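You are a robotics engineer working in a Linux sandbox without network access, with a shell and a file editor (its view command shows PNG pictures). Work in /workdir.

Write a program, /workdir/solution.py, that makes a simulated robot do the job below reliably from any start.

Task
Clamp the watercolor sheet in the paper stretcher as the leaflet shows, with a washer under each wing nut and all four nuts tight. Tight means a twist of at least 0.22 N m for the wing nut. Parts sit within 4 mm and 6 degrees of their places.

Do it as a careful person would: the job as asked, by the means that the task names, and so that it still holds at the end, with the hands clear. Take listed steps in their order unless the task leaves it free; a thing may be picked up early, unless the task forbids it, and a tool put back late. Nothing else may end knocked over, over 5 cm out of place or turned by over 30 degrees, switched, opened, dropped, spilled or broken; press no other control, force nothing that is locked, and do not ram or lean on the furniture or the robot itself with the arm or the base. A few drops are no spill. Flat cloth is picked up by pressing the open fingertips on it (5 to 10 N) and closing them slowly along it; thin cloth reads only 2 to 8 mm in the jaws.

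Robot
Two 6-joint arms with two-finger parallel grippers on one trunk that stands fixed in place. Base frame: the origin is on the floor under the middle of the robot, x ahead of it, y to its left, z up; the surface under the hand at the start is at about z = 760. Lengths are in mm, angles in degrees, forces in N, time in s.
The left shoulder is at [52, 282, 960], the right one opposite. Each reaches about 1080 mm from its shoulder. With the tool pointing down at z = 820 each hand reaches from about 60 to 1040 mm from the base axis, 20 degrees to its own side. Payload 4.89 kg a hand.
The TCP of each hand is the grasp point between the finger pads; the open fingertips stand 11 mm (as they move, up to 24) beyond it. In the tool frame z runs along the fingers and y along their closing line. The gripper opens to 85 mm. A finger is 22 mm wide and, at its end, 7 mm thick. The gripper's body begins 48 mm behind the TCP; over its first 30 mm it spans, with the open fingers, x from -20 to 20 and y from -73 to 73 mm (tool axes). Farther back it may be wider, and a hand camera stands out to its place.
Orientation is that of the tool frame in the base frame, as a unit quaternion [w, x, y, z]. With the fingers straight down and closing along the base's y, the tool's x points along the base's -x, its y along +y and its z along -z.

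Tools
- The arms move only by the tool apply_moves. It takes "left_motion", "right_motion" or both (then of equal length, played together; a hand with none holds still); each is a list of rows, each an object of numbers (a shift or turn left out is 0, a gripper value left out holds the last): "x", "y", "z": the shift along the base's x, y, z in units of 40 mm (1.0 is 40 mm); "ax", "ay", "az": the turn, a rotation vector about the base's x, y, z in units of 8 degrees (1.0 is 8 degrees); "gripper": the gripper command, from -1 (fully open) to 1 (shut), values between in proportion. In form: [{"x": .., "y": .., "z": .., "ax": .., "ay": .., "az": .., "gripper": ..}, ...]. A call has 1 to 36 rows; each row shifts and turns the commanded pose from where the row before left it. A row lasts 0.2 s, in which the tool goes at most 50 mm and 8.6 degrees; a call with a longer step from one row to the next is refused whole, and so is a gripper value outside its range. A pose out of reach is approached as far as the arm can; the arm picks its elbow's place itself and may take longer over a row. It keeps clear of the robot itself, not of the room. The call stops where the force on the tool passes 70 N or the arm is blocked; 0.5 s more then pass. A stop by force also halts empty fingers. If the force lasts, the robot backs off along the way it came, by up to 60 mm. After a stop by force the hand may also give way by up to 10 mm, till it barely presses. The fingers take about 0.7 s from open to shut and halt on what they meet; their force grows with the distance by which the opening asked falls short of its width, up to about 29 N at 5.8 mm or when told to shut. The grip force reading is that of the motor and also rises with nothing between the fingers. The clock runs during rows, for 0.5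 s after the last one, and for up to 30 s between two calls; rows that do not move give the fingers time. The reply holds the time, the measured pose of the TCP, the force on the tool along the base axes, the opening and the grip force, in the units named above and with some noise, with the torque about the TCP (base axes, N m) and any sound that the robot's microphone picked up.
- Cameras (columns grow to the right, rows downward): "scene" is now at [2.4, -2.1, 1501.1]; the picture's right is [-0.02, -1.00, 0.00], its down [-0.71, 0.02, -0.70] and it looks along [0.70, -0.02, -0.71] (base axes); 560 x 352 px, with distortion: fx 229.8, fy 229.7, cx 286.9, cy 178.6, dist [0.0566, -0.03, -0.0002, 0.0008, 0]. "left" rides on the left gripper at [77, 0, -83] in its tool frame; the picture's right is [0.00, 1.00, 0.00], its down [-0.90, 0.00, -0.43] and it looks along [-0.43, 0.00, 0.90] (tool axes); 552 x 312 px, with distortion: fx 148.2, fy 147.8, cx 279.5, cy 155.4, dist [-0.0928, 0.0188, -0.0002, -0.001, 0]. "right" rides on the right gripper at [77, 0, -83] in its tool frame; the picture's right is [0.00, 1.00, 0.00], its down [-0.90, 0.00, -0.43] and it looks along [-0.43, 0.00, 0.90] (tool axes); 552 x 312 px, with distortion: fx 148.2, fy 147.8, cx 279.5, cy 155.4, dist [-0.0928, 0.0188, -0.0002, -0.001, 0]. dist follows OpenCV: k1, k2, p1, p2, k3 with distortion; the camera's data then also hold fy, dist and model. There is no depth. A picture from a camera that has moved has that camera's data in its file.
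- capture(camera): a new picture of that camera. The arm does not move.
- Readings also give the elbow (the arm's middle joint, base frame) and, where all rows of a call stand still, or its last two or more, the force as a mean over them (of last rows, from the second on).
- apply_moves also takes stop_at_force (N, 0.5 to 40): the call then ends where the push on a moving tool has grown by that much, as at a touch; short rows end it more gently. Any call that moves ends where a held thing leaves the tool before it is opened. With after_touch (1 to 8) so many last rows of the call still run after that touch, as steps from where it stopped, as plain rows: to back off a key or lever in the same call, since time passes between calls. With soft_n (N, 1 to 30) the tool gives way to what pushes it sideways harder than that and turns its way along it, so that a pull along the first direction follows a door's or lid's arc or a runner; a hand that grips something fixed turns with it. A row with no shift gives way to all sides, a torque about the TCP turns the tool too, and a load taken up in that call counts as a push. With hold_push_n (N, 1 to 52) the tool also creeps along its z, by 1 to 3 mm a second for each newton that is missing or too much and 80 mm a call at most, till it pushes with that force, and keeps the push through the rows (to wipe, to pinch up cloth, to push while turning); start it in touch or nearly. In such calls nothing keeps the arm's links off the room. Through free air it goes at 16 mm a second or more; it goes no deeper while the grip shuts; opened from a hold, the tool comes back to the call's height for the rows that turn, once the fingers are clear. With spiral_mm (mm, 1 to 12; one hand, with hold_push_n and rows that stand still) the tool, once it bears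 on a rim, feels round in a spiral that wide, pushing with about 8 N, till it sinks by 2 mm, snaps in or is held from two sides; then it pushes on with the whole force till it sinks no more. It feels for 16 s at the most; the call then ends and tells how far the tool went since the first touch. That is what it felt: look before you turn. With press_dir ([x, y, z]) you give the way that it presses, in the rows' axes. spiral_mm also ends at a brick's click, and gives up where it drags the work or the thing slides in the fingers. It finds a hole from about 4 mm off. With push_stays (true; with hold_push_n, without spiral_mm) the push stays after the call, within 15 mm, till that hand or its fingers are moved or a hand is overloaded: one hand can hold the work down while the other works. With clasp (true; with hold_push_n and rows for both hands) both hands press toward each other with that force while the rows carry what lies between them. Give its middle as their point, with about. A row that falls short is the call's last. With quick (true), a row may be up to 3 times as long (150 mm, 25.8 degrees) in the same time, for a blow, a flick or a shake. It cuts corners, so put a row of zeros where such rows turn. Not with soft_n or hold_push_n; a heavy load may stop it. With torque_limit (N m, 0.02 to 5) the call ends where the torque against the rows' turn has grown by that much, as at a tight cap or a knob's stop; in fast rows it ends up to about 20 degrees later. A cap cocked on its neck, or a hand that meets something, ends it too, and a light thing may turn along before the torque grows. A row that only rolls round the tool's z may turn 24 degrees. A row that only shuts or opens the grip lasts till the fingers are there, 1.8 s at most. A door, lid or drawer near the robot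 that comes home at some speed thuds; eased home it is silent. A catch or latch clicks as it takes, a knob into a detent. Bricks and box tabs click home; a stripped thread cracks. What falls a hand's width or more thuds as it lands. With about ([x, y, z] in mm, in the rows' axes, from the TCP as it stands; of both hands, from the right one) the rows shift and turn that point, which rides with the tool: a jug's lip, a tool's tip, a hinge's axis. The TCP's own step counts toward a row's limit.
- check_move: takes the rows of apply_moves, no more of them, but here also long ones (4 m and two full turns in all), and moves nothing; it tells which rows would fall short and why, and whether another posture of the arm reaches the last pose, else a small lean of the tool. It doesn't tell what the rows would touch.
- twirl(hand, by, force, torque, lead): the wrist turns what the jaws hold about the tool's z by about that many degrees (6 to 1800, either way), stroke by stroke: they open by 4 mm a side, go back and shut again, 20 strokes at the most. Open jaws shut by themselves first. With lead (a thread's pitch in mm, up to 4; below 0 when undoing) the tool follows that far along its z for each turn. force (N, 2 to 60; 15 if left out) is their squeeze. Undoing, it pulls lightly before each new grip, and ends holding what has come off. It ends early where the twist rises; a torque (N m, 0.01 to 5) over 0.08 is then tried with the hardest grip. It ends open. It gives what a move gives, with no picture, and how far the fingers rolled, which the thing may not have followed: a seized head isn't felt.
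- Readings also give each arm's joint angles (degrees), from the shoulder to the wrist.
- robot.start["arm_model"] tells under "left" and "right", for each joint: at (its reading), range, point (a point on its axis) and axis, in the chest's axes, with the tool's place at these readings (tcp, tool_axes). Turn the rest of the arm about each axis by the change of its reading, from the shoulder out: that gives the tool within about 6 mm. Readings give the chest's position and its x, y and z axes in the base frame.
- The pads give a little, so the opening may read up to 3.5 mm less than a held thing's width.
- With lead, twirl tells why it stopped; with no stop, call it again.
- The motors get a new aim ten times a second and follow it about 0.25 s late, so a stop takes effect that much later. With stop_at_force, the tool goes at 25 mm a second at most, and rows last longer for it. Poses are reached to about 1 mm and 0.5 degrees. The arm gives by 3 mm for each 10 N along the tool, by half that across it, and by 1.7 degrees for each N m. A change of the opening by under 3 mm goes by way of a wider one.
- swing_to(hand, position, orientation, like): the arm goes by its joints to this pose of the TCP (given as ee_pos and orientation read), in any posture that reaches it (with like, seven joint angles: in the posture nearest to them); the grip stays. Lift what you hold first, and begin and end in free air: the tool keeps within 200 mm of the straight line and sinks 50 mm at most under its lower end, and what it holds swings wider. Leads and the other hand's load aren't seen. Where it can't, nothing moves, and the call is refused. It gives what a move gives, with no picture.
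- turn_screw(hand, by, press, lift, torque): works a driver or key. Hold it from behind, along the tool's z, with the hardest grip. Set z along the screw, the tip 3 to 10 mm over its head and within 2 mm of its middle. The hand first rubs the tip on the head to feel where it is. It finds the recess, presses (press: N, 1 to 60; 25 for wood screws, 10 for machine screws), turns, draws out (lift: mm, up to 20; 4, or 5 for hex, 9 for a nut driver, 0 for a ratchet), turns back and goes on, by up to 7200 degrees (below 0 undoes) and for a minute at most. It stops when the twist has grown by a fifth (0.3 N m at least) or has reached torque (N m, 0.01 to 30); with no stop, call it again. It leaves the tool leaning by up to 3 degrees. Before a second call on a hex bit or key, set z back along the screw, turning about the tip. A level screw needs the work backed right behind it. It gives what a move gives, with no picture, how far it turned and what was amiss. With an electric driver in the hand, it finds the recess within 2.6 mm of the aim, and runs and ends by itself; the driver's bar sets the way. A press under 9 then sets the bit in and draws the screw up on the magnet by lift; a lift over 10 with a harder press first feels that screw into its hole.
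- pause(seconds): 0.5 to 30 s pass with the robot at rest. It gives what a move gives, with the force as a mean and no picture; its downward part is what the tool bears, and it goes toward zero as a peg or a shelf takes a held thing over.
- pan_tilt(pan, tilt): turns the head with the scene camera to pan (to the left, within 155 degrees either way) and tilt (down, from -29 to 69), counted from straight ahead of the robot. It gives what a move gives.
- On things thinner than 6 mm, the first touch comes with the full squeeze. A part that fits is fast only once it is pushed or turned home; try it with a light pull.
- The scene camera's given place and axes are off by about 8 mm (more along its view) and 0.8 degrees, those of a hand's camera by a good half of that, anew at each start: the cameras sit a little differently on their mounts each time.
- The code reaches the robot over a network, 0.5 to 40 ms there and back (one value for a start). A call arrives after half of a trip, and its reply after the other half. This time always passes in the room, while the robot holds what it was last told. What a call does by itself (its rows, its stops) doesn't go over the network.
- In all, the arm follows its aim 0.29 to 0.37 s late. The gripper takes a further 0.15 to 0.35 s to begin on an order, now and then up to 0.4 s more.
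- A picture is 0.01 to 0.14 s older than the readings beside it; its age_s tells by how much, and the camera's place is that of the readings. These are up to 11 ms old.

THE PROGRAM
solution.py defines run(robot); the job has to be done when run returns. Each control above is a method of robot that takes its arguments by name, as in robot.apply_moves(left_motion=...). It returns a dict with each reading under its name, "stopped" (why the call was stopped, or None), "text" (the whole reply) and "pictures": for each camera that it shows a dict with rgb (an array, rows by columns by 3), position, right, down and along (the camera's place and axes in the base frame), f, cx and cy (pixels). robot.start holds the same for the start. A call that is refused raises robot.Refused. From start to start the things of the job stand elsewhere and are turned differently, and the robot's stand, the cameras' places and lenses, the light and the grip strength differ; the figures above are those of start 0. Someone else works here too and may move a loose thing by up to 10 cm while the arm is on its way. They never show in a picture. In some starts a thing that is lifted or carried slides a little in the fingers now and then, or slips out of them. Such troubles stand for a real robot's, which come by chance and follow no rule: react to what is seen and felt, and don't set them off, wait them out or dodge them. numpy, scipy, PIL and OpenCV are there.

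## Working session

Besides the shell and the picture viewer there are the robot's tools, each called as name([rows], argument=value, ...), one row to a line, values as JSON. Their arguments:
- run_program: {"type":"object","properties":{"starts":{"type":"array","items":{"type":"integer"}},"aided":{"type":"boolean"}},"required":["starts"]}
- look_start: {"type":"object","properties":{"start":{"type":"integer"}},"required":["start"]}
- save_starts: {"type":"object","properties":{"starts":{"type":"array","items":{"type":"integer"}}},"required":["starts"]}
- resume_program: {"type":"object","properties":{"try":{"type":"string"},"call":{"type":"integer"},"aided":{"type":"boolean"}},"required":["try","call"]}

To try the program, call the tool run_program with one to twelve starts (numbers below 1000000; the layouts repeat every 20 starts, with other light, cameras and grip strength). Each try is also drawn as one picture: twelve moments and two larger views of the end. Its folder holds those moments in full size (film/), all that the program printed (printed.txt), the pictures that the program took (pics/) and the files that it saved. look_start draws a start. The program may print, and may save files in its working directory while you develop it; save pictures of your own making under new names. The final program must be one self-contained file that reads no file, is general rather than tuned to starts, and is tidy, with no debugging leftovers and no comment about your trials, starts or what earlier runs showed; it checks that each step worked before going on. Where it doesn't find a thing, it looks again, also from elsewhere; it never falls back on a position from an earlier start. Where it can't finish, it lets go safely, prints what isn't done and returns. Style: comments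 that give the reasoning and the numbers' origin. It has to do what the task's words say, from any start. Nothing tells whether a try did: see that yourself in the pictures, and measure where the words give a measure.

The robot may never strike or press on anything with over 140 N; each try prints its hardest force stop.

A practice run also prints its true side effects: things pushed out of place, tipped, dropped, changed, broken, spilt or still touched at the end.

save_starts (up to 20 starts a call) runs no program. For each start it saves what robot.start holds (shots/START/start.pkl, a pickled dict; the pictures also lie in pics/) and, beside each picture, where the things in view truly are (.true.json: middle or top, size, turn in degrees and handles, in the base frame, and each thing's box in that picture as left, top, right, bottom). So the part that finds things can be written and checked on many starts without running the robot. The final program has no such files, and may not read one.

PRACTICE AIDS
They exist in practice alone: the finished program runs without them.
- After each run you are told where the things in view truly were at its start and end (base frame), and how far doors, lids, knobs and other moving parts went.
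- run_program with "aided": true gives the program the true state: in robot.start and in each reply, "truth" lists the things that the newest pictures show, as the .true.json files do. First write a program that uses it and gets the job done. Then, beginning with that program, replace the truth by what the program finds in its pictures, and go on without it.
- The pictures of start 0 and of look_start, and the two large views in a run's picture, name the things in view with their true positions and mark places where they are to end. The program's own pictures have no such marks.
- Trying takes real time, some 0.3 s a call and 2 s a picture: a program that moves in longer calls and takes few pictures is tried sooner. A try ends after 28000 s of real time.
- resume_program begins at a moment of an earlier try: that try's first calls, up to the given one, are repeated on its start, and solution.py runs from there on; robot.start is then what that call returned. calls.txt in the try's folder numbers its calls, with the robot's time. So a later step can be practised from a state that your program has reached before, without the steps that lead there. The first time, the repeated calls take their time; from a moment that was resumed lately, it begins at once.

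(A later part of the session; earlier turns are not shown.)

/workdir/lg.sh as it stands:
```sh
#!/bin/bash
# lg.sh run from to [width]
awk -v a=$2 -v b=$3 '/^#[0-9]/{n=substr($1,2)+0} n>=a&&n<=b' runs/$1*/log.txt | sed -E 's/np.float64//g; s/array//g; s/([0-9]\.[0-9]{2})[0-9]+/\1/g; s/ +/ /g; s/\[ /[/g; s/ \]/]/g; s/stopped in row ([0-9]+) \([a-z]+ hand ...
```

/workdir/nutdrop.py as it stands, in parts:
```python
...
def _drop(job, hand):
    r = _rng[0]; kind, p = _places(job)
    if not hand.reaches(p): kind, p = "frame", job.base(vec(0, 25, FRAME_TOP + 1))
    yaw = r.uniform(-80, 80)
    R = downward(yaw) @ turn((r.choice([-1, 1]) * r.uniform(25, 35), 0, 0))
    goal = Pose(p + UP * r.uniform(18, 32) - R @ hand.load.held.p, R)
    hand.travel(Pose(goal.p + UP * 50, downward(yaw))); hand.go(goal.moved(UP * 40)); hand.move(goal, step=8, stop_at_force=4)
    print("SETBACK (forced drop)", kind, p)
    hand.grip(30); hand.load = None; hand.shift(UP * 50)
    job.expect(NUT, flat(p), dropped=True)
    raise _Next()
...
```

run_program(starts=[315,300,312,310], aided=true)

```text
start 315: the program ran to its end; ended at 1609 s after 1267 calls; force stops 0; side effects: none; picture: runs/034_start315/film.png
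truly, at the start (base frame, mm): paper stretcher middle [560.0, 41.0, 784.0], turned 176.0 degrees; watercolor sheet middle [614.0, 300.0, 785.0], turned -90.0 degrees; short lap bar middle [488.0, -245.0, 783.0], turned -90.0 degrees; long lap bar middle [608.0, -285.0, 783.0], turned -90.0 degrees; short lap bar middle [545.0, -245.0, 783.0], turned -90.0 degrees; long lap bar middle [676.0, -267.0, 783.0], turned 79.0 degrees; nylon washer middle [493.0, 390.0, 777.0], turned -90.0 degrees; nylon washer middle [493.0, 330.0, 777.0], turned -90.0 degrees; nylon washer middle [493.0, 270.0, 777.0], turned -90.0 degrees; nylon washer middle [493.0, 210.0, 777.0], turned -90.0 degrees; wing nut middle [623.0, -422.0, 778.0], turned 162.0 degrees; wing nut middle [450.0, -252.0, 770.0], turned 101.0 degrees; wing nut middle [483.0, -484.0, 770.0], turned 15.0 degrees; wing nut middle [475.0, -531.0, 770.0], turned 3.0 degrees; stretcher bar board middle [578.0, -300.0, 768.0], turned -90.0 degrees; paper rest board middle [578.0, 300.0, 772.0], turned -90.0 degrees
truly, at the end (base frame, mm): paper stretcher middle [559.0, 41.0, 784.0], turned 176.0 degrees; watercolor sheet middle [557.0, 41.0, 781.0], turned 176.0 degrees; short lap bar middle [651.0, 35.0, 788.0], turned -94.0 degrees; long lap bar middle [563.0, 102.0, 788.0], turned -4.0 degrees; short lap bar middle [467.0, 47.0, 788.0], turned -94.0 degrees; long lap bar middle [555.0, -21.0, 788.0], turned -4.0 degrees; nylon washer middle [493.0, 390.0, 777.0], turned -90.0 degrees; nylon washer middle [493.0, 330.0, 777.0], turned -90.0 degrees; nylon washer middle [493.0, 270.0, 777.0], turned -90.0 degrees; nylon washer middle [493.0, 210.0, 777.0], turned -90.0 degrees; wing nut middle [537.0, -387.0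, 778.0], turned -140.0 degrees; wing nut middle [495.0, 13.0, 788.0], turned 145.0 degrees; wing nut middle [520.0, 7.0, 791.0], turned -40.0 degrees; wing nut middle [554.0, -55.0, 767.0], turned -3.0 degrees; stretcher bar board middle [578.0, -300.0, 768.0], turned -90.0 degrees; paper rest board middle [578.0, 300.0, 772.0], turned -90.0 degrees
truly, parts that move: watercolour set lid turns from 0 (shut) to 184 (open) degrees: -0 at the start, -0 to -0 on the way, -0 at the end
#881 Not done the fingers do not get down beside the wing nut
#1266 Not done the fingers do not get down beside the wing nut

start 300: the program ran to its end; ended at 1416 s after 1111 calls; force stops 0; side effects: none; picture: runs/034_start300/film.png
truly, at the start (base frame, mm): paper stretcher middle [709.0, 85.0, 784.0], turned -100.0 degrees; watercolor sheet middle [770.0, 394.0, 785.0], turned -92.0 degrees; short lap bar middle [638.0, -145.0, 783.0], turned -90.0 degrees; long lap bar middle [758.0, -185.0, 783.0], turned -90.0 degrees; short lap bar middle [695.0, -145.0, 783.0], turned -90.0 degrees; long lap bar middle [815.0, -185.0, 783.0], turned -90.0 degrees; nylon washer middle [652.0, 487.0, 777.0], turned -92.0 degrees; nylon washer middle [650.0, 427.0, 777.0], turned -92.0 degrees; nylon washer middle [648.0, 367.0, 777.0], turned -92.0 degrees; nylon washer middle [646.0, 307.0, 777.0], turned -92.0 degrees; wing nut middle [782.0, -396.0, 770.0], turned -62.0 degrees; wing nut middle [587.0, -340.0, 770.0], turned 68.0 degrees; wing nut middle [679.0, -411.0, 770.0], turned 56.0 degrees; wing nut middle [779.0, -335.0, 778.0], turned -70.0 degrees; paper rest board middle [734.0, 395.0, 772.0], turned -92.0 degrees; stretcher bar board middle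 [728.0, -200.0, 768.0], turned -90.0 degrees
truly, at the end (base frame, mm): paper stretcher middle [709.0, 84.0, 784.0], turned -100.0 degrees; watercolor sheet middle [707.0, 85.0, 780.0], turned -99.0 degrees; short lap bar middle [724.0, 175.0, 788.0], turned -10.0 degrees; long lap bar middle [649.0, 95.0, 788.0], turned -100.0 degrees; short lap bar middle [693.0, -7.0, 788.0], turned 170.0 degrees; long lap bar middle [768.0, 73.0, 788.0], turned -100.0 degrees; nylon washer middle [652.0, 487.0, 777.0], turned -92.0 degrees; nylon washer middle [650.0, 427.0, 777.0], turned -92.0 degrees; nylon washer middle [648.0, 367.0, 777.0], turned -92.0 degrees; nylon washer middle [646.0, 307.0, 777.0], turned -92.0 degrees; wing nut middle [691.0, -49.0, 774.0], turned 47.0 degrees; wing nut middle [715.0, 100.0, 787.0], turned -147.0 degrees; wing nut middle [618.0, -404.0, 770.0], turned 22.0 degrees; wing nut middle [688.0, -47.0, 770.0], turned -26.0 degrees; stretcher bar board middle [725.0, -204.0, 768.0], turned -90.0 degrees; paper rest board middle [734.0, 395.0, 772.0], turned -92.0 degrees
truly, parts that move: watercolour set lid turns from 0 (shut) to 184 (open) degrees: -0 at the start, -0 to -0 on the way, -0 at the end
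#1051 Not done the fingers did not get hold of the wing nut

start 312: the program ran to its end; ended at 1692 s after 1265 calls; force stops 0; side effects: none; picture: runs/034_start312/film.png
truly, at the start (base frame, mm): paper stretcher middle [755.0, 50.0, 784.0], turned -90.0 degrees; watercolor sheet middle [764.0, 350.0, 785.0], turned -90.0 degrees; short lap bar middle [638.0, -195.0, 783.0], turned -90.0 degrees; long lap bar middle [758.0, -235.0, 783.0], turned -90.0 degrees; short lap bar middle [695.0, -195.0, 783.0], turned -90.0 degrees; long lap bar middle [815.0, -235.0, 783.0], turned -90.0 degrees; nylon washer middle [643.0, 440.0, 777.0], turned -90.0 degrees; nylon washer middle [643.0, 380.0, 777.0], turned -90.0 degrees; nylon washer middle [643.0, 320.0, 777.0], turned -90.0 degrees; nylon washer middle [643.0, 260.0, 777.0], turned -90.0 degrees; wing nut middle [685.0, -308.0, 778.0], turned 108.0 degrees; wing nut middle [587.0, -205.0, 770.0], turned -48.0 degrees; wing nut middle [589.0, -52.0, 770.0], turned 76.0 degrees; wing nut middle [672.0, -386.0, 778.0], turned -89.0 degrees; paper rest board middle [728.0, 350.0, 772.0], turned -90.0 degrees; stretcher bar board middle [728.0, -250.0, 768.0], turned -90.0 degrees
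truly, at the end (base frame, mm): paper stretcher middle [755.0, 50.0, 784.0], turned -90.0 degrees; watercolor sheet middle [753.0, 51.0, 781.0], turned -90.0 degrees; short lap bar middle [755.0, -42.0, 788.0], turned 0.0 degrees; long lap bar middle [815.0, 50.0, 788.0], turned -90.0 degrees; short lap bar middle [754.0, 143.0, 788.0], turned 180.0 degrees; long lap bar middle [693.0, 50.0, 788.0], turned -90.0 degrees; nylon washer middle [643.0, 440.0, 777.0], turned -90.0 degrees; nylon washer middle [643.0, 380.0, 777.0], turned -90.0 degrees; nylon washer middle [643.0, 320.0, 777.0], turned -90.0 degrees; nylon washer middle [643.0, 260.0, 777.0], turned -90.0 degrees; wing nut middle [685.0, -312.0, 778.0], turned 108.0 degrees; wing nut middle [587.0, -205.0, 770.0], turned -48.0 degrees; wing nut middle [589.0, -52.0, 770.0], turned 76.0 degrees; wing nut middle [772.0, -81.0, 767.0], turned -175.0 degrees; stretcher bar board middle [728.0, -253.0, 768.0], turned -90.0 degrees; empty half pan middle [945.0, -435.0, 767.0], turned -108.0 degrees
truly, parts that move: watercolour set lid turns from 0 (shut) to 184 (open) degrees: -0 at the start, -0 to -0 on the way, -0 at the end
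#1264 Not done the fingers do not get down beside the wing nut

start 310: the program ran to its end; ended at 1556 s after 1184 calls; force stops 0; side effects: none; picture: runs/034_start310/film.png
truly, at the start (base frame, mm): paper stretcher middle [612.0, 62.0, 784.0], turned -179.0 degrees; watercolor sheet middle [674.0, 395.0, 785.0], turned -90.0 degrees; short lap bar middle [532.0, -140.0, 783.0], turned -87.0 degrees; long lap bar middle [647.0, -205.0, 781.0], turned 87.0 degrees; short lap bar middle [589.0, -137.0, 783.0], turned -87.0 degrees; long lap bar middle [711.0, -172.0, 783.0], turned -87.0 degrees; nylon washer middle [554.0, 486.0, 777.0], turned -90.0 degrees; nylon washer middle [553.0, 426.0, 777.0], turned -90.0 degrees; nylon washer middle [553.0, 366.0, 777.0], turned -90.0 degrees; nylon washer middle [553.0, 306.0, 777.0], turned -90.0 degrees; wing nut middle [549.0, -386.0, 770.0], turned 35.0 degrees; wing nut middle [524.0, -311.0, 778.0], turned -133.0 degrees; wing nut middle [708.0, -324.0, 778.0], turned -69.0 degrees; wing nut middle [601.0, -397.0, 770.0], turned -38.0 degrees; stretcher bar board middle [625.0, -191.0, 768.0], turned -87.0 degrees; paper rest board middle [638.0, 395.0, 772.0], turned -90.0 degrees
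truly, at the end (base frame, mm): paper stretcher middle [612.0, 62.0, 784.0], turned -179.0 degrees; watercolor sheet middle [610.0, 64.0, 781.0], turned -179.0 degrees; short lap bar middle [519.0, 61.0, 788.0], turned -89.0 degrees; long lap bar middle [610.0, 124.0, 788.0], turned 1.0 degrees; short lap bar middle [703.0, 65.0, 788.0], turned -89.0 degrees; long lap bar middle [613.0, 2.0, 788.0], turned 1.0 degrees; nylon washer middle [553.0, 426.0, 777.0], turned -90.0 degrees; nylon washer middle [553.0, 366.0, 777.0], turned -90.0 degrees; nylon washer middle [553.0, 306.0, 777.0], turned -90.0 degrees; wing nut middle [624.0, -45.0, 767.0], turned 37.0 degrees; wing nut middle [570.0, -337.0, 769.0], turned -174.0 degrees; wing nut middle [600.0, -37.0, 771.0], turned -25.0 degrees; wing nut middle [605.0, -349.0, 767.0], turned -119.0 degrees; empty half pan middle [845.0, -385.0, 767.0], turned -108.0 degrees; stretcher bar board middle [624.0, -190.0, 768.0], turned -87.0 degrees; paper rest board middle [638.0, 395.0, 772.0], turned -90.0 degrees
truly, parts that move: watercolour set lid turns from 0 (shut) to 184 (open) degrees: -0 at the start, -0 to -0 on the way, -0 at the end
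#666 Not done the fingers did not get hold of the wing nut
```

```bash
cd /workdir && python3 nl.py 034_start315 034_start300 034_start312 034_start310 | sed -E 's/([0-9]{2,3})\.[0-9]* ?,/\1,/g; s/\(forced drop\) /DROP/; s/q  0/q/' | grep -vE " 0.0 q.[0-9]+ z[0-9.]+ w[23].[0-9] \[DROP\]$" | cut -c1-150; grep -c "forced drop" runs/034*/log.txt; grep -h "^SETBACK" runs/034*/log.txt | grep -v "(forced\|(blocked" | cut -c1-110 | sort | uniq -c
```

```text
034_start315
 #262  [ 622, -422, 769.47], 161, 1.2 q.66 z805.6 w3.5 [DROP]
 #288  [ 536, -385, 768. ], 40, 0.0 q.66 z805. w3.1 [the wing nut h]
 #343  [515, 78, 780.8 ], 160, 0.0 q.59 stop@819.1 z819.1 w3.3 [DROP]
 #367  [517, 9.47, 780.8 ], 132, 0.0 q.62 stop@819.1 [(blocked 3.6 )] stop@816.5 [(blocked 34.0 ] stop@816.3 [(blocked 34.0 ] [do not get dow]
 #432  [ 510, -267, 780.66], -163, 121.6 q.72 z800.6 w9.8 stop@813.4 STAND
 #460  [561, 33, 789.68], -176, 93.1 q.74 z808.7 w12.9 stop@805.6 STAND
 #518  [516, 9.83, 780.8 ], 133, 0.0 q.63 stop@819.2 [(blocked 3.6 )] stop@816.7 [(blocked 34.0 ] stop@816.6 [(blocked 34.0 ] [do not get dow]
 #557  [494, 21, 787.52], -39, 71.0 q.65 stop@823.9 [(blocked 10.5 ] stop@822.7 [(blocked 10.5 ] stop@818.2 [(blocked 14.0 ] [do not get dow]
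 #592  [496, 19, 787.57], -42, 73.3 q.64 stop@823.8 [(blocked 10.5 ] stop@822.8 [(blocked 10.5 ] stop@818.2 [(blocked 14.0 ] [do not get dow]
 #628  [497, 18, 787.89], -43, 70.1 q.62 stop@822.5 [(blocked 10.5 ] stop@818. [(blocked 14.0 ] stop@823.8 [(blocked 10.5 ] [do not get dow]
 #664  [497, 19, 787.83], -42, 75.0 q.63 stop@822.5 [(blocked 10.5 ] stop@818.2 [(blocked 14.0 ] stop@823.8 [(blocked 10.5 ] [do not get dow]
 #703  [498, 19, 788.16], -41, 76.1 q.63 stop@818. [(blocked 14.0 ] stop@822.9 [(blocked 10.5 ] stop@822.2 [(blocked 10.5 ] [do not get dow]
 #738  [497, 20, 787.35], -39, 72.8 q.62 stop@818.1 [(blocked 14.0 ] stop@818.9 [(blocked 10.5 ] stop@821.8 [(blocked 10.5 ] [do not get dow]
 #775  [499, 21, 787.93], -39, 75.1 q.61 stop@819. [(blocked 10.5 ] stop@822.1 [(blocked 10.5 ] stop@818.2 [(blocked 14.0 ] [do not get dow]
 #811  [499, 21, 788.02], -37, 79.1 q.64 stop@819. [(blocked 10.5 ] stop@821.6 [(blocked 10.5 ] stop@818.1 [(blocked 14.0 ] [do not get dow]
 #850  [501, 20, 789.09], -36, 91.8 q.57 stop@818.9 [(blocked 10.5 ] stop@818.3 [(blocked 14.0 ] stop@819. [(blocked 10.5 ] [do not get dow]
 #956  [554, -62, 766.71], -179, 62.2 q.52 stop@804.1 [(blocked 10.5 ] stop@804.1 [(blocked 10.5 ] stop@818. [(blocked 14.0 ] [do not get dow]
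 #987  [555, -62, 766.96], -177, 63.4 q.57 stop@804. [(blocked 10.5 ] stop@804. [(blocked 10.5 ] stop@818. [(blocked 14.0 ] [do not get dow]
 #1019  [554, -63, 767.15], -179, 64.5 q.51 stop@804. [(blocked 10.5 ] stop@818. [(blocked 14.0 ] stop@804. [(blocked 10.5 ] [do not get dow]
 #1051  [553, -64, 766.95], 179, 75.8 q.54 stop@804.1 [(blocked 10.5 ] stop@818.2 [(blocked 14.0 ] stop@804. [(blocked 10.5 ] [do not get dow]
 #1082  [552, -65, 767.57], 177, 91.7 q.53 stop@803. [(blocked 14.0 ] stop@803.9 [(blocked 10.5 ] stop@804. [(blocked 10.5 ] [do not get dow]
 #1113  [552, -64, 768.51], 177, 96.0 q.51 stop@803. [(blocked 14.0 ] stop@803.8 [(blocked 10.5 ] stop@804. [(blocked 10.5 ] [do not get dow]
 #1147  [552, -64, 767.56], 177, 91.7 q.52 stop@803.9 [(blocked 10.5 ] stop@803.9 [(blocked 10.5 ] stop@802.9 [(blocked 14.0 ] [do not get dow]
 #1183  [553, -64, 767.41], 178, 92.1 q.54 stop@803.9 [(blocked 10.5 ] stop@804.1 [(blocked 10.5 ] stop@817.9 [(blocked 14.0 ] [do not get dow]
 #1214  [552, -64, 766.72], 176, 88.7 q.54 stop@803.8 [(blocked 10.5 ] stop@818.1 [(blocked 14.0 ] stop@804. [(blocked 10.5 ] [do not get dow]
 #1247  [553, -65, 767.71], 178, 92.3 q.53 stop@803.1 [(blocked 10.5 ] stop@818.3 [(blocked 14.0 ] stop@803.8 [(blocked 10.5 ] [do not get dow]
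034_start300
 #254  [690, -44, 760. ], 155, 0.0 q.6 stop@804.2 [(blocked 3.6 )] stop@801.3 [(blocked 34.0 ] stop@801.4 [(blocked 34.0 ] [do not get dow]
 #297  [689, -44, 760. ], 155, 0.0 q.57 stop@804.2 [(blocked 3.6 )] stop@801.5 [(blocked 34.0 ] stop@801.5 [(blocked 34.0 ] [do not get dow]
 #422  [652, -96, 774.88], 102, 90.4 q.66 z799.8 w10.2 stop@812.8 STAND
 #449  [710, 82, 788.77], -178, 92.3 q.7 z810.9 w22.1 [did not get ho]
 #471  [700, 55, 787.94], 92, 90.9 q.74 z813.9 w10.2 stop@814. STAND
 #500  [711, 81, 788.34], -179, 90.6 q.72 z810.9 w22.1 [did not get ho]
 #521  [709, 80, 788.69], -177, 91.1 q.71 z811.5 w21.7 [did not get ho]
 #543  [709, 86, 793.18], -164, 119.8 q.72 z813.5 w10.0 stop@813.5 STAND
 #571  [712, 79, 787.85], -178, 90.6 q.71 z813.2 w13.4 stop@807.3 STAND
 #625  [ 647, -193, 774.19], 124, 82.7 q.7 z800.5 w13.1 stop@813.4 STAND
 #656  [714, 81, 787.91], -163, 91.8 q.73 z810.1 w12.7 stop@806.9 STAND
 #713  [ 670, -362, 766.56], 18, 90.0 q.72 z791.8 w10.1 stop@812.4 STAND
 #741  [709, 93, 787.5 ], -1.1, 90.0 q.73 z810.2 w12.6 STAND
 #791  [675, -58, 774.76], -59, 66.4 q.46 [the wing nut h]
 #805  [675, -58, 773.73], -59, 66.3 q.47 z811.7 w0.1 [did not get ho]
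 #828  [675, -58, 774.72], -57, 64.8 q.44 z813.3 w0.0 [did not get ho]
 #848  [676, -58, 775.06], -59, 60.4 q.47 z813.4 w0.0 [did not get ho]
 #871  [675, -58, 774.2 ], -63, 65.9 q.46 z812.4 w0.1 [did not get ho]
 #892  [675, -58, 773.61], -58, 59.8 q.46 z811.7 w0.1 [did not get ho]
 #914  [689, -73, 775.02], -91, 93.4 q.7 z799.9 w10.1 stop@813. STAND
 #944  [710, 81, 789.17], 179, 95.1 q.73 z810.8 w22.3 [did not get ho]
 #967  [707, 80, 788.41], -178, 92.7 q.73 z810.9 w21.3 [did not get ho]
 #990  [716, 94, 792.12], -146, 118.7 q.73 z805.8 w33.7 [did not get ho]
 #1013  [717, 90, 788.79], -151, 93.7 q.69 z812.8 w10.0 stop@813. STAND
 #1041  [710, 81, 787.46], -179, 89.2 q.74 z811.8 w20.9 [did not get ho]
034_start312
 #230  [739, -85, 767.18], -34, 94.1 q.62 z792.7 w9.9 stop@813.8 STAND
 #257  [754, 53, 787.13], -1.9, 88.9 q.68 z809.8 w12.7 stop@806. STAND
 #312  [ 802, -153, 775.05], 166, 92.3 q.68 z801.1 w9.7 stop@814.1 STAND
 #343  [755, 42, 787.78], 179, 89.5 q.7 z809.2 w13.2 stop@803.4 STAND
 #398  [ 690, -214, 773.81], 32, 84.4 q.68 z801.2 w10.0 STAND
 #426  [754, 54, 787.17], -1.4, 90.1 q.7 z806.6 w0.1 [did not get ho]
 #448  [756, 69, 775. ], 91, 0.0 q.5 z811.9 w13.5 [did not get ho]
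 #502  [ 790, -297, 777.08], -87, 100.3 q.64 z800.2 w9.9 STAND
 #536  [755, 52, 787.25], -1.1, 89.5 q.71 z811.3 w12.9 stop@807.4 STAND
 #617  [783, 101, 791.76], -85, 114.5 q.67 z814.1 w10.2 stop@813.7 STAND
 #646  [756, 53, 787.22], -0.9, 89.8 q.73 z811. w12.7 stop@806. STAND
 #699  [ 677, -227, 771.99], 145, 41.7 q.67 [the wing nut h]
 #713  [ 678, -227, 772. ], 145, 42.0 q.63 z812.2 w3.3 STAND
 #771  [ 686, -216, 773.57], 26, 81.7 q.67 z800.9 w9.9 STAND
 #797  [753, 54, 787.37], -1.2, 90.4 q.7 z811.2 w12.5 stop@805.3 STAND
 #853  [ 682, -215, 779.43], 102, 122.2 q.7 z801.8 w10.4 STAND
 #882  [756, 41, 787.76], -179, 90.5 q.7 z811.6 w13.3 STAND
 #937  [773, -91, 765.83], -171, 84.4 q.57 stop@802.9 [(blocked 10.5 ] stop@798.2 [(blocked 10.5 ] stop@803.1 [(blocked 14.0 ] [do not get dow]
 #968  [772, -91, 765.17], -174, 78.9 q.54 stop@803.1 [(blocked 10.5 ] stop@798.2 [(blocked 10.5 ] stop@803.1 [(blocked 14.0 ] [do not get dow]
 #999  [773, -91, 765.66], -170, 85.1 q.54 stop@803. [(blocked 10.5 ] stop@803.3 [(blocked 14.0 ] stop@803.6 [(blocked 10.5 ] [do not get dow]
 #1034  [773, -91, 765.15], -171, 81.3 q.53 stop@798. [(blocked 10.5 ] stop@803. [(blocked 14.0 ] stop@803.5 [(blocked 10.5 ] [do not get dow]
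 #1067  [773, -91, 765.28], -172, 84.3 q.53 stop@803. [(blocked 14.0 ] stop@802.4 [(blocked 10.5 ] stop@798.4 [(blocked 10.5 ] [do not get dow]
 #1102  [774, -91, 766.02], -168, 87.3 q.53 stop@803. [(blocked 14.0 ] stop@803.8 [(blocked 10.5 ] stop@802.2 [(blocked 10.5 ] [do not get dow]
 #1133  [773, -91, 765.89], -171, 83.3 q.55 stop@803.5 [(blocked 10.5 ] stop@798.3 [(blocked 10.5 ] stop@803.1 [(blocked 14.0 ] [do not get dow]
 #1164  [774, -91, 766.79], -170, 91.2 q.54 stop@804. [(blocked 10.5 ] stop@798.1 [(blocked 10.5 ] stop@801.8 z801.8 w46.8 [(blocked 14.0 ] [do not ge
 #1203  [772, -90, 761.33], 10, 52.7 q.52 stop@798.3 [(blocked 10.5 ] stop@803. [(blocked 14.0 ] stop@801.8 [(blocked 10.5 ] [do not get dow]
 #1239  [773, -91, 764.34], -171, 80.0 q.51 stop@798. [(blocked 10.5 ] stop@803. [(blocked 14.0 ] stop@802.6 [(blocked 10.5 ] [do not get dow]
034_start310
 #244  [ 664, -106, 774.81], 82, 87.5 q.71 z800.4 w10.3 stop@813.4 STAND
 #270  [610, 67, 788.06], -1.9, 91.3 q.7 z809.3 w12.8 stop@804.4 STAND
 #319  [ 609, -195, 779.48], 104, 122.2 q.7 z800.8 w10.1 stop@813.8 STAND
 #343  [614, 56, 787.53], -176, 89.0 q.72 z806.6 w3.5 [did not get ho]
 #390  [ 706, -323, 768. ], 110, 0.0 q.65 z804. w3.1 [the wing nut h]
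 #462  [653, 31, 780.8 ], 139, 0.0 q.62 stop@818.9 z818.9 w3.2 [DROP]
 #486  [ 735, -140, 780.29], 32, 138.9 q.72 stop@801.7 z801.7 w17.2 [(blocked 3.6 )] [do not get dow]
 #509  [ 616, -352, 771.45], 80, 10.1 q.51 [the wing nut h]
 #525  [ 615, -357, 773.11], 60, 72.9 q.51 z809.2 w0.0 [did not get ho]
 #545  [ 617, -352, 770.3 ], 81, 13.7 q.5 z801.9 w13.4 [did not get ho]
 #567  [ 618, -347, 773.6 ], -82, 77.1 q.56 [the wing nut h]
 #583  [ 617, -353, 772.22], 79, 15.9 q.48 [the wing nut h]
 #599  [ 618, -346, 773.66], -79, 78.4 q.57 [the wing nut h]
 #615  [ 617, -352, 770.98], 78, 13.6 q.52 z805.5 w0.0 [did not get ho]
 #636  [ 617, -352, 771.02], 79, 14.6 q.5 [the wing nut h]
 #652  [ 617, -352, 771.37], 79, 15.6 q.52 z803. w0.0 [did not get ho]
 #708  [ 685, -331, 773.89], 32, 129.7 q.68 z793.2 w10.2 stop@813.3 STAND
 #735  [611, 69, 787.94], -2.0, 90.5 q.71 z809.5 w12.7 STAND
 #831  [ 605, -179, 775.01], 44, 86.1 q.67 z800.8 w10.1 stop@813.6 STAND
 #856  [608, 67, 788.55], -0.4, 92.7 q.71 z809.6 w13.0 STAND
 #905  [565, 26, 780.8 ], -9.7, 0.0 q.65 stop@819.2 z819.2 w3.2 [DROP]
 #929  [615, -37, 767.03], 34, 81.1 q.68 stop@803.9 [(blocked 10.5 ] stop@798.2 [(blocked 10.5 ] stop@791.2 [(blocked 14.0 ] [do not get dow]
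 #964  [616, -37, 767.14], 35, 84.8 q.7 stop@803.9 [(blocked 10.5 ] stop@797.8 [(blocked 10.5 ] stop@790.8 [(blocked 14.0 ] [do not get dow]
 #1000  [616, -35, 766.73], 33, 83.6 q.69 stop@803.5 [(blocked 10.5 ] stop@791.1 [(blocked 14.0 ] stop@804.1 [(blocked 10.5 ] [do not get dow]
 #1033  [617, -35, 767.24], 33, 84.0 q.68 stop@802.5 [(blocked 10.5 ] stop@791.2 [(blocked 14.0 ] stop@804. [(blocked 10.5 ] [do not get dow]
 #1068  [ 737, -139, 780.2 ], 37, 138.2 q.78 stop@804.1 z807.5 w0.0 [did not get ho]
 #1088  [ 738, -139, 780.25], 39, 139.2 q.75 z803. w0.0 [did not get ho]
 #1111  [ 770, -138, 765.13], -83, 68.4 q.59 z792.9 w10.1 STAND
 #1140  [608, 69, 788.37], -0.2, 91.8 q.69 z810.1 w12.9 stop@806. STAND
runs/034_start300/log.txt:9
runs/034_start310/log.txt:14
runs/034_start312/log.txt:10
runs/034_start315/log.txt:7
     21 SETBACK the fingers did not get hold of the wing nut
     38 SETBACK the fingers do not get down beside the wing nut
      1 SETBACK the left hand cannot reach [565. 118. 865.]
      7 SETBACK the wing nut has been moved
      2 SETBACK the wing nut has slipped out of the fingers
```

```bash
cd /workdir && ./lg.sh 034_start315 370 378 130 | grep -v "look\|^ "; grep -l "cannot reach \[565" runs/034*/log.txt; grep -h -B12 "SETBACK the left hand cannot reach" runs/034*/log.txt | sed -E 's/ +/ /g' | cut -c1-130; ./lg.sh 034_start310 488 497 130 | grep -v "look\|^ "
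```

```text
#370 t528 r n1 [516.9 8.8 846.9] yaw -47.6 lean 0.3 F [-0.1 0.6 0.1] T [0.01 -0.01 -0.06] w 18.1 {saf6} 
take wing nut [0.93 -0.85 -0.01] 0.87
#372 t530 r n3 [516.9 9.6 830.2] yaw -47.6 lean 0.2 F [0. 0.4 0.] T [0.02 0. 0.01] w 18.1 {saf6} 
#373 t531 r n4 [517.5 9.6 819.] yaw -47.6 lean 0.5 F [-0.4 -0.5 4.7] T [-0.08 0.01 -0.01] w 18.1 {saf5} 
#374 t532 r n3 [517.5 9.7 819.] yaw -47.3 lean 0.3 F [-2.1 -0.8 9.2] T [-0.16 0.08 -0.04] w 18.3 {saf6} 
#375 t534 r n3 [517.6 10. 819.] yaw -47.3 lean 0.1 F [-2.4 -0.3 14.3] T [-0.26 0.12 0.01] w 18.7 {saf6} 
#376 t535 r n3 [517.5 10.4 818.9] yaw -47.3 lean 0.3 F [-4.3 -1.4 18.3] T [-0.34 0.17 -0.03] w 18.7 {saf6} 
#377 t536 r n3 [517.6 10.7 819.1] yaw -47.3 lean 0.3 F [-1.3 -0.4 3.3] T [-0.05 0.03 -0.02] w 18.4 {saf6} STOP3 touch
SETBACK (blocked 3.6 )
#378 t538 r n2 [517.4 11.7 866.4] yaw -47.3 lean 0.4 F [-1. 0.3 -0.1] T [0.03 0. 0.03] w 18.3 
runs/034_start315/log.txt
#21 t33 r n12 [557.1 5.5 937.2] yaw -94.0 lean 0.3 F [ 0.2 -0.5 0.2] T [-0.01 -0.02 0.02] w 85.3 
#22 look right
 base fits [(array([559.82, 39.86]), -3.91, np.float64(0.72)), (array([559.82, 39.86]), -3.91, np.float64(0.72))]
#23 t37 l n15 [501.5 299.7 840.3] yaw 90.3 lean 54.1 F [ 0.6 0.6 -0.2] T [ 0.02 0.02 -0.01] w 13.5 
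#24 look left
take sheet [-0.12 1.23 1.13] 0.84
#25 t39 l n4 [513.7 298.3 811.8] yaw 90.3 lean 54.1 F [0.4 0.1 0.5] T [ 0.02 0. -0.01] w 13.5 {'stop_at_force': 6} 
#26 t41 l n1 [534.7 299.3 795.2] yaw 90.3 lean 54.1 F [-0.5 0.2 -0.3] T [-0.01 0.02 -0.03] w 13.5 {'stop_at_force': 5} 
#27 t42 l n1 [534.5 299.2 796.9] yaw 90.3 lean 54.8 F [ 0.3 -0.4 3.1] T [-0.01 -0.43 0.02] w 8.7 
#28 t44 l n4 [533.5 299.1 823.3] yaw 90.3 lean 59.9 F [ 2.3 -0.6 1.3] T [ 0.02 -0.33 -0.03] w 4.3 
#29 t45 l n3 [531.6 296.5 880.7] yaw 90.7 lean 73.9 F [-0.4 0.5 -0.8] T [0.05 0.02 0. ] w 1.4 
#30 t46 l n12 [531.7 296.6 880.8] yaw 90.8 lean 73.9 F [ 0.6 -1. 0.2] T [-0.02 0.02 0.04] w 1.4 
SETBACK the left hand cannot reach [565. 118. 865.]
#488 t646 r n14 [736.5 -144.4 849.2] yaw 101.1 lean 0.2 F [-0.7 -0.8 -0.2] T [-0.02 -0.01 -0.01] w 18.3 
#489 t648 r n1 [737.8 -145.3 831.6] yaw 100.6 lean 0.2 F [0.7 0. -0.5] T [-0.02 0. -0.01] w 18.3 {saf6} 
take wing nut [-0.15 -0.01 -0.23] 0.65
#491 t649 r n3 [737.4 -145.2 815.1] yaw 100.6 lean 0.3 F [0.5 0.5 -0.5] T [0. -0.02 -0.02] w 18.3 {saf6} 
#492 t650 r n4 [736.2 -144.4 803.2] yaw 100.6 lean 0.4 F [-1.1 1. 3.1] T [-0.04 0.06 -0.04] w 18.6 {saf5} 
#493 t652 r n3 [737.1 -144.5 803.2] yaw 100.6 lean 0.5 F [-2.8 -0.6 5.8] T [-0.06 0.14 -0.03] w 18.6 {saf6} 
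#494 t653 r n3 [736.9 -144.2 802.7] yaw 100.6 lean 0.4 F [-3.5 -0.1 8.7] T [-0.11 0.16 -0.02] w 19.3 {saf6} 
#495 t654 r n3 [737.2 -144.1 802.2] yaw 100.6 lean 0.1 F [-5.3 0.9 11.8] T [-0.1 0.21 -0.03] w 19.3 {saf6} 
#496 t655 r n3 [736.6 -144.2 801.8] yaw 100.6 lean 0.2 F [-5.2 1.8 10.8] T [-0.07 0.22 -0.1] w 19.3 {saf6} 
#497 t657 r n3 [736.1 -145.6 801.7] yaw 100.4 lean 0.3 F [-1.9 0.3 1.3] T [0. 0.06 0.02] w 17.2 {saf6} STOP3 touch
SETBACK (blocked 3.6 )
SETBACK the fingers do not get down beside the wing nut
```

```bash
cd /workdir && ls && wc -l src/*.py && cat build.sh && cat ed.py && cat nutdrop.py
```

```text
base.py
build.sh
cal1.py
calf.py
cam.py
data.py
dev.py
drop.py
drop2.py
e1.py
e2.py
e3.py
e4.py
e5.py
e6.py
e7.py
e8.py
e9.py
ed.py
fixL0.npy
fixR0.npy
hooks.py
jam.py
lay.py
lg.sh
m1.py
nl.py
nutdrop.py
o0.txt
o1.txt
pics
roll.py
runs
scatter.py
sh.py
shots
sm.sh
sol_019.py
sol_024.py
solution.py
solution_final_031.py
src
src_old1
src_old10
src_old2
src_old3
src_old4
src_old5
src_old6
src_old7
src_old8
src_old9
start0
t1.py
t10.py
t11.py
t12.py
t13.py
t14.py
t15.py
t16.py
t17.py
t18.py
t19.py
t2.py
t20.py
t21.py
t22.py
t23.py
t24.py
t25.py
t26.py
t27.py
t28.py
t29.py
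t3.py
t30.py
t31.py
t32.py
t33.py
t34.py
t35.out
t35.py
t36.py
t37.ok
t37.py
t38.py
t39.out
t39.py
t39b.out
t4.py
t40.py
t41.py
t42.py
t43.pkl
t43.py
t44.py
t45.py
t46.py
t47.py
t48.py
t49.py
t5.py
t50.py
t51.py
t51_0.pkl
t51_1.pkl
t51a.out
t51b.out
t52.py
t53.py
t54.py
t55.py
t56.py
t57.py
t58.py
t6.py
t7.py
t8.py
t9.py
tr.py
unused.py
v
wcases.pkl
wdata.py
wdiff.py
wfind.py
wfind2.py
ws.sh
x1.py
x2.py
x3.py
   184 src/a_geometry.py
   309 src/b_vision.py
   284 src/c_finding.py
   222 src/d_motion.py
   302 src/e_place.py
   699 src/f_job.py
  2000 total
#!/bin/bash
cd /workdir
if [ "$1" = final ]; then cat src/[a-z]_*.py | grep -v '#D$' > solution.py; else cat src/[a-z]_*.py hooks.py $@ > solution.py; fi
python3 -c "import ast;ast.parse(open('/workdir/solution.py').read())" && wc -l solution.py
def sub(f,a,b):
    s=open(f).read(); assert s.count(a)==1,(f,a,s.count(a)); open(f,'w').write(s.replace(a,b))
A,B,C,D,P,J=['/workdir/src/'+n for n in ('a_geometry.py','b_vision.py','c_finding.py','d_motion.py','e_place.py','f_job.py')]


# ---- development only: nuts are dropped beside obstacles instead of being screwed on
_rng = [None]
def _places(job):
    r = _rng[0]; board = job.origin + (0, -600, 0)
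    kind = r.choice(["rest", "rest", "rest", "edge", "base", "frame", "peg"])
    j = lambda s: vec(*r.uniform(-s, s, 2))
    if kind == "rest":
        x, y = [(58, -52), (58, 82), (-62, 15), (-62, 95)][r.integers(4)]
        return kind, board + (x, y, 16) + j(14)
    if kind == "peg": return kind, board + (-60, -70, 16) + j(30)
    if kind == "edge": return kind, board + (r.uniform(-90, 90), -152, 8) + j(5)
    if kind == "base":
        k = int(abs(job.base.R[1, 1]) > 0.7); out = job.base.R[:, k] * -np.sign(job.base.R[1, k])
        return kind, job.base.p + out * (BASE_SIZE[k] / 2 + 16) + job.base.R[:, 1 - k] * r.uniform(-25, 25) + UP * 36
    return kind, job.base(vec(r.choice([-1, 1]) * r.uniform(20, 55), r.choice([-1, 1]) * 30, FRAME_TOP + 1))
class _Next(Exception): pass
def _drop(job, hand):
    r = _rng[0]; kind, p = _places(job)
    if not hand.reaches(p): kind, p = "frame", job.base(vec(0, 25, FRAME_TOP + 1))
    yaw = r.uniform(-80, 80)
    R = downward(yaw) @ turn((r.choice([-1, 1]) * r.uniform(25, 35), 0, 0))
    goal = Pose(p + UP * r.uniform(18, 32) - R @ hand.load.held.p, R)
    hand.travel(Pose(goal.p + UP * 50, downward(yaw))); hand.go(goal.moved(UP * 40)); hand.move(goal, step=8, stop_at_force=4)
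    print("SETBACK (forced drop)", kind, p)
    hand.grip(30); hand.load = None; hand.shift(UP * 50)
    job.expect(NUT, flat(p), dropped=True)
    raise _Next()
Job.start_nut = lambda self, hand, seat: _drop(self, hand)
Job.nut_on = lambda self, hand, seat: None
def _run(robot):
    _rng[0] = np.random.default_rng(int(abs(robot.start["left_ee_pos"][0] * 1000 + robot.start["right_ee_pos"][1] * 77 + robot.start["pictures"]["scene"]["f"] * 999)) + 5)
    job = Job(robot); job.survey()
    for doing, step, arguments in list(job.steps())[:5]:
        job.persist(step, *arguments)
    for k in range(20):
        if job.rig.state["time_s"] > 1400: break
        try:
            job.persist(job.fit_nut, flat((*STUDS[int(np.argmin([job.base((*s, 0))[1] + job.base((*s, 0))[0] for s in STUDS]))], NUT_SEAT)))
        except _Next:
            pass
        except Unfinished as e:
            print("Not done", e); job.let_go(); job.seen[NUT] = []; job.fallen.clear()
    for hand in (job.left, job.right): job.park(hand)
```

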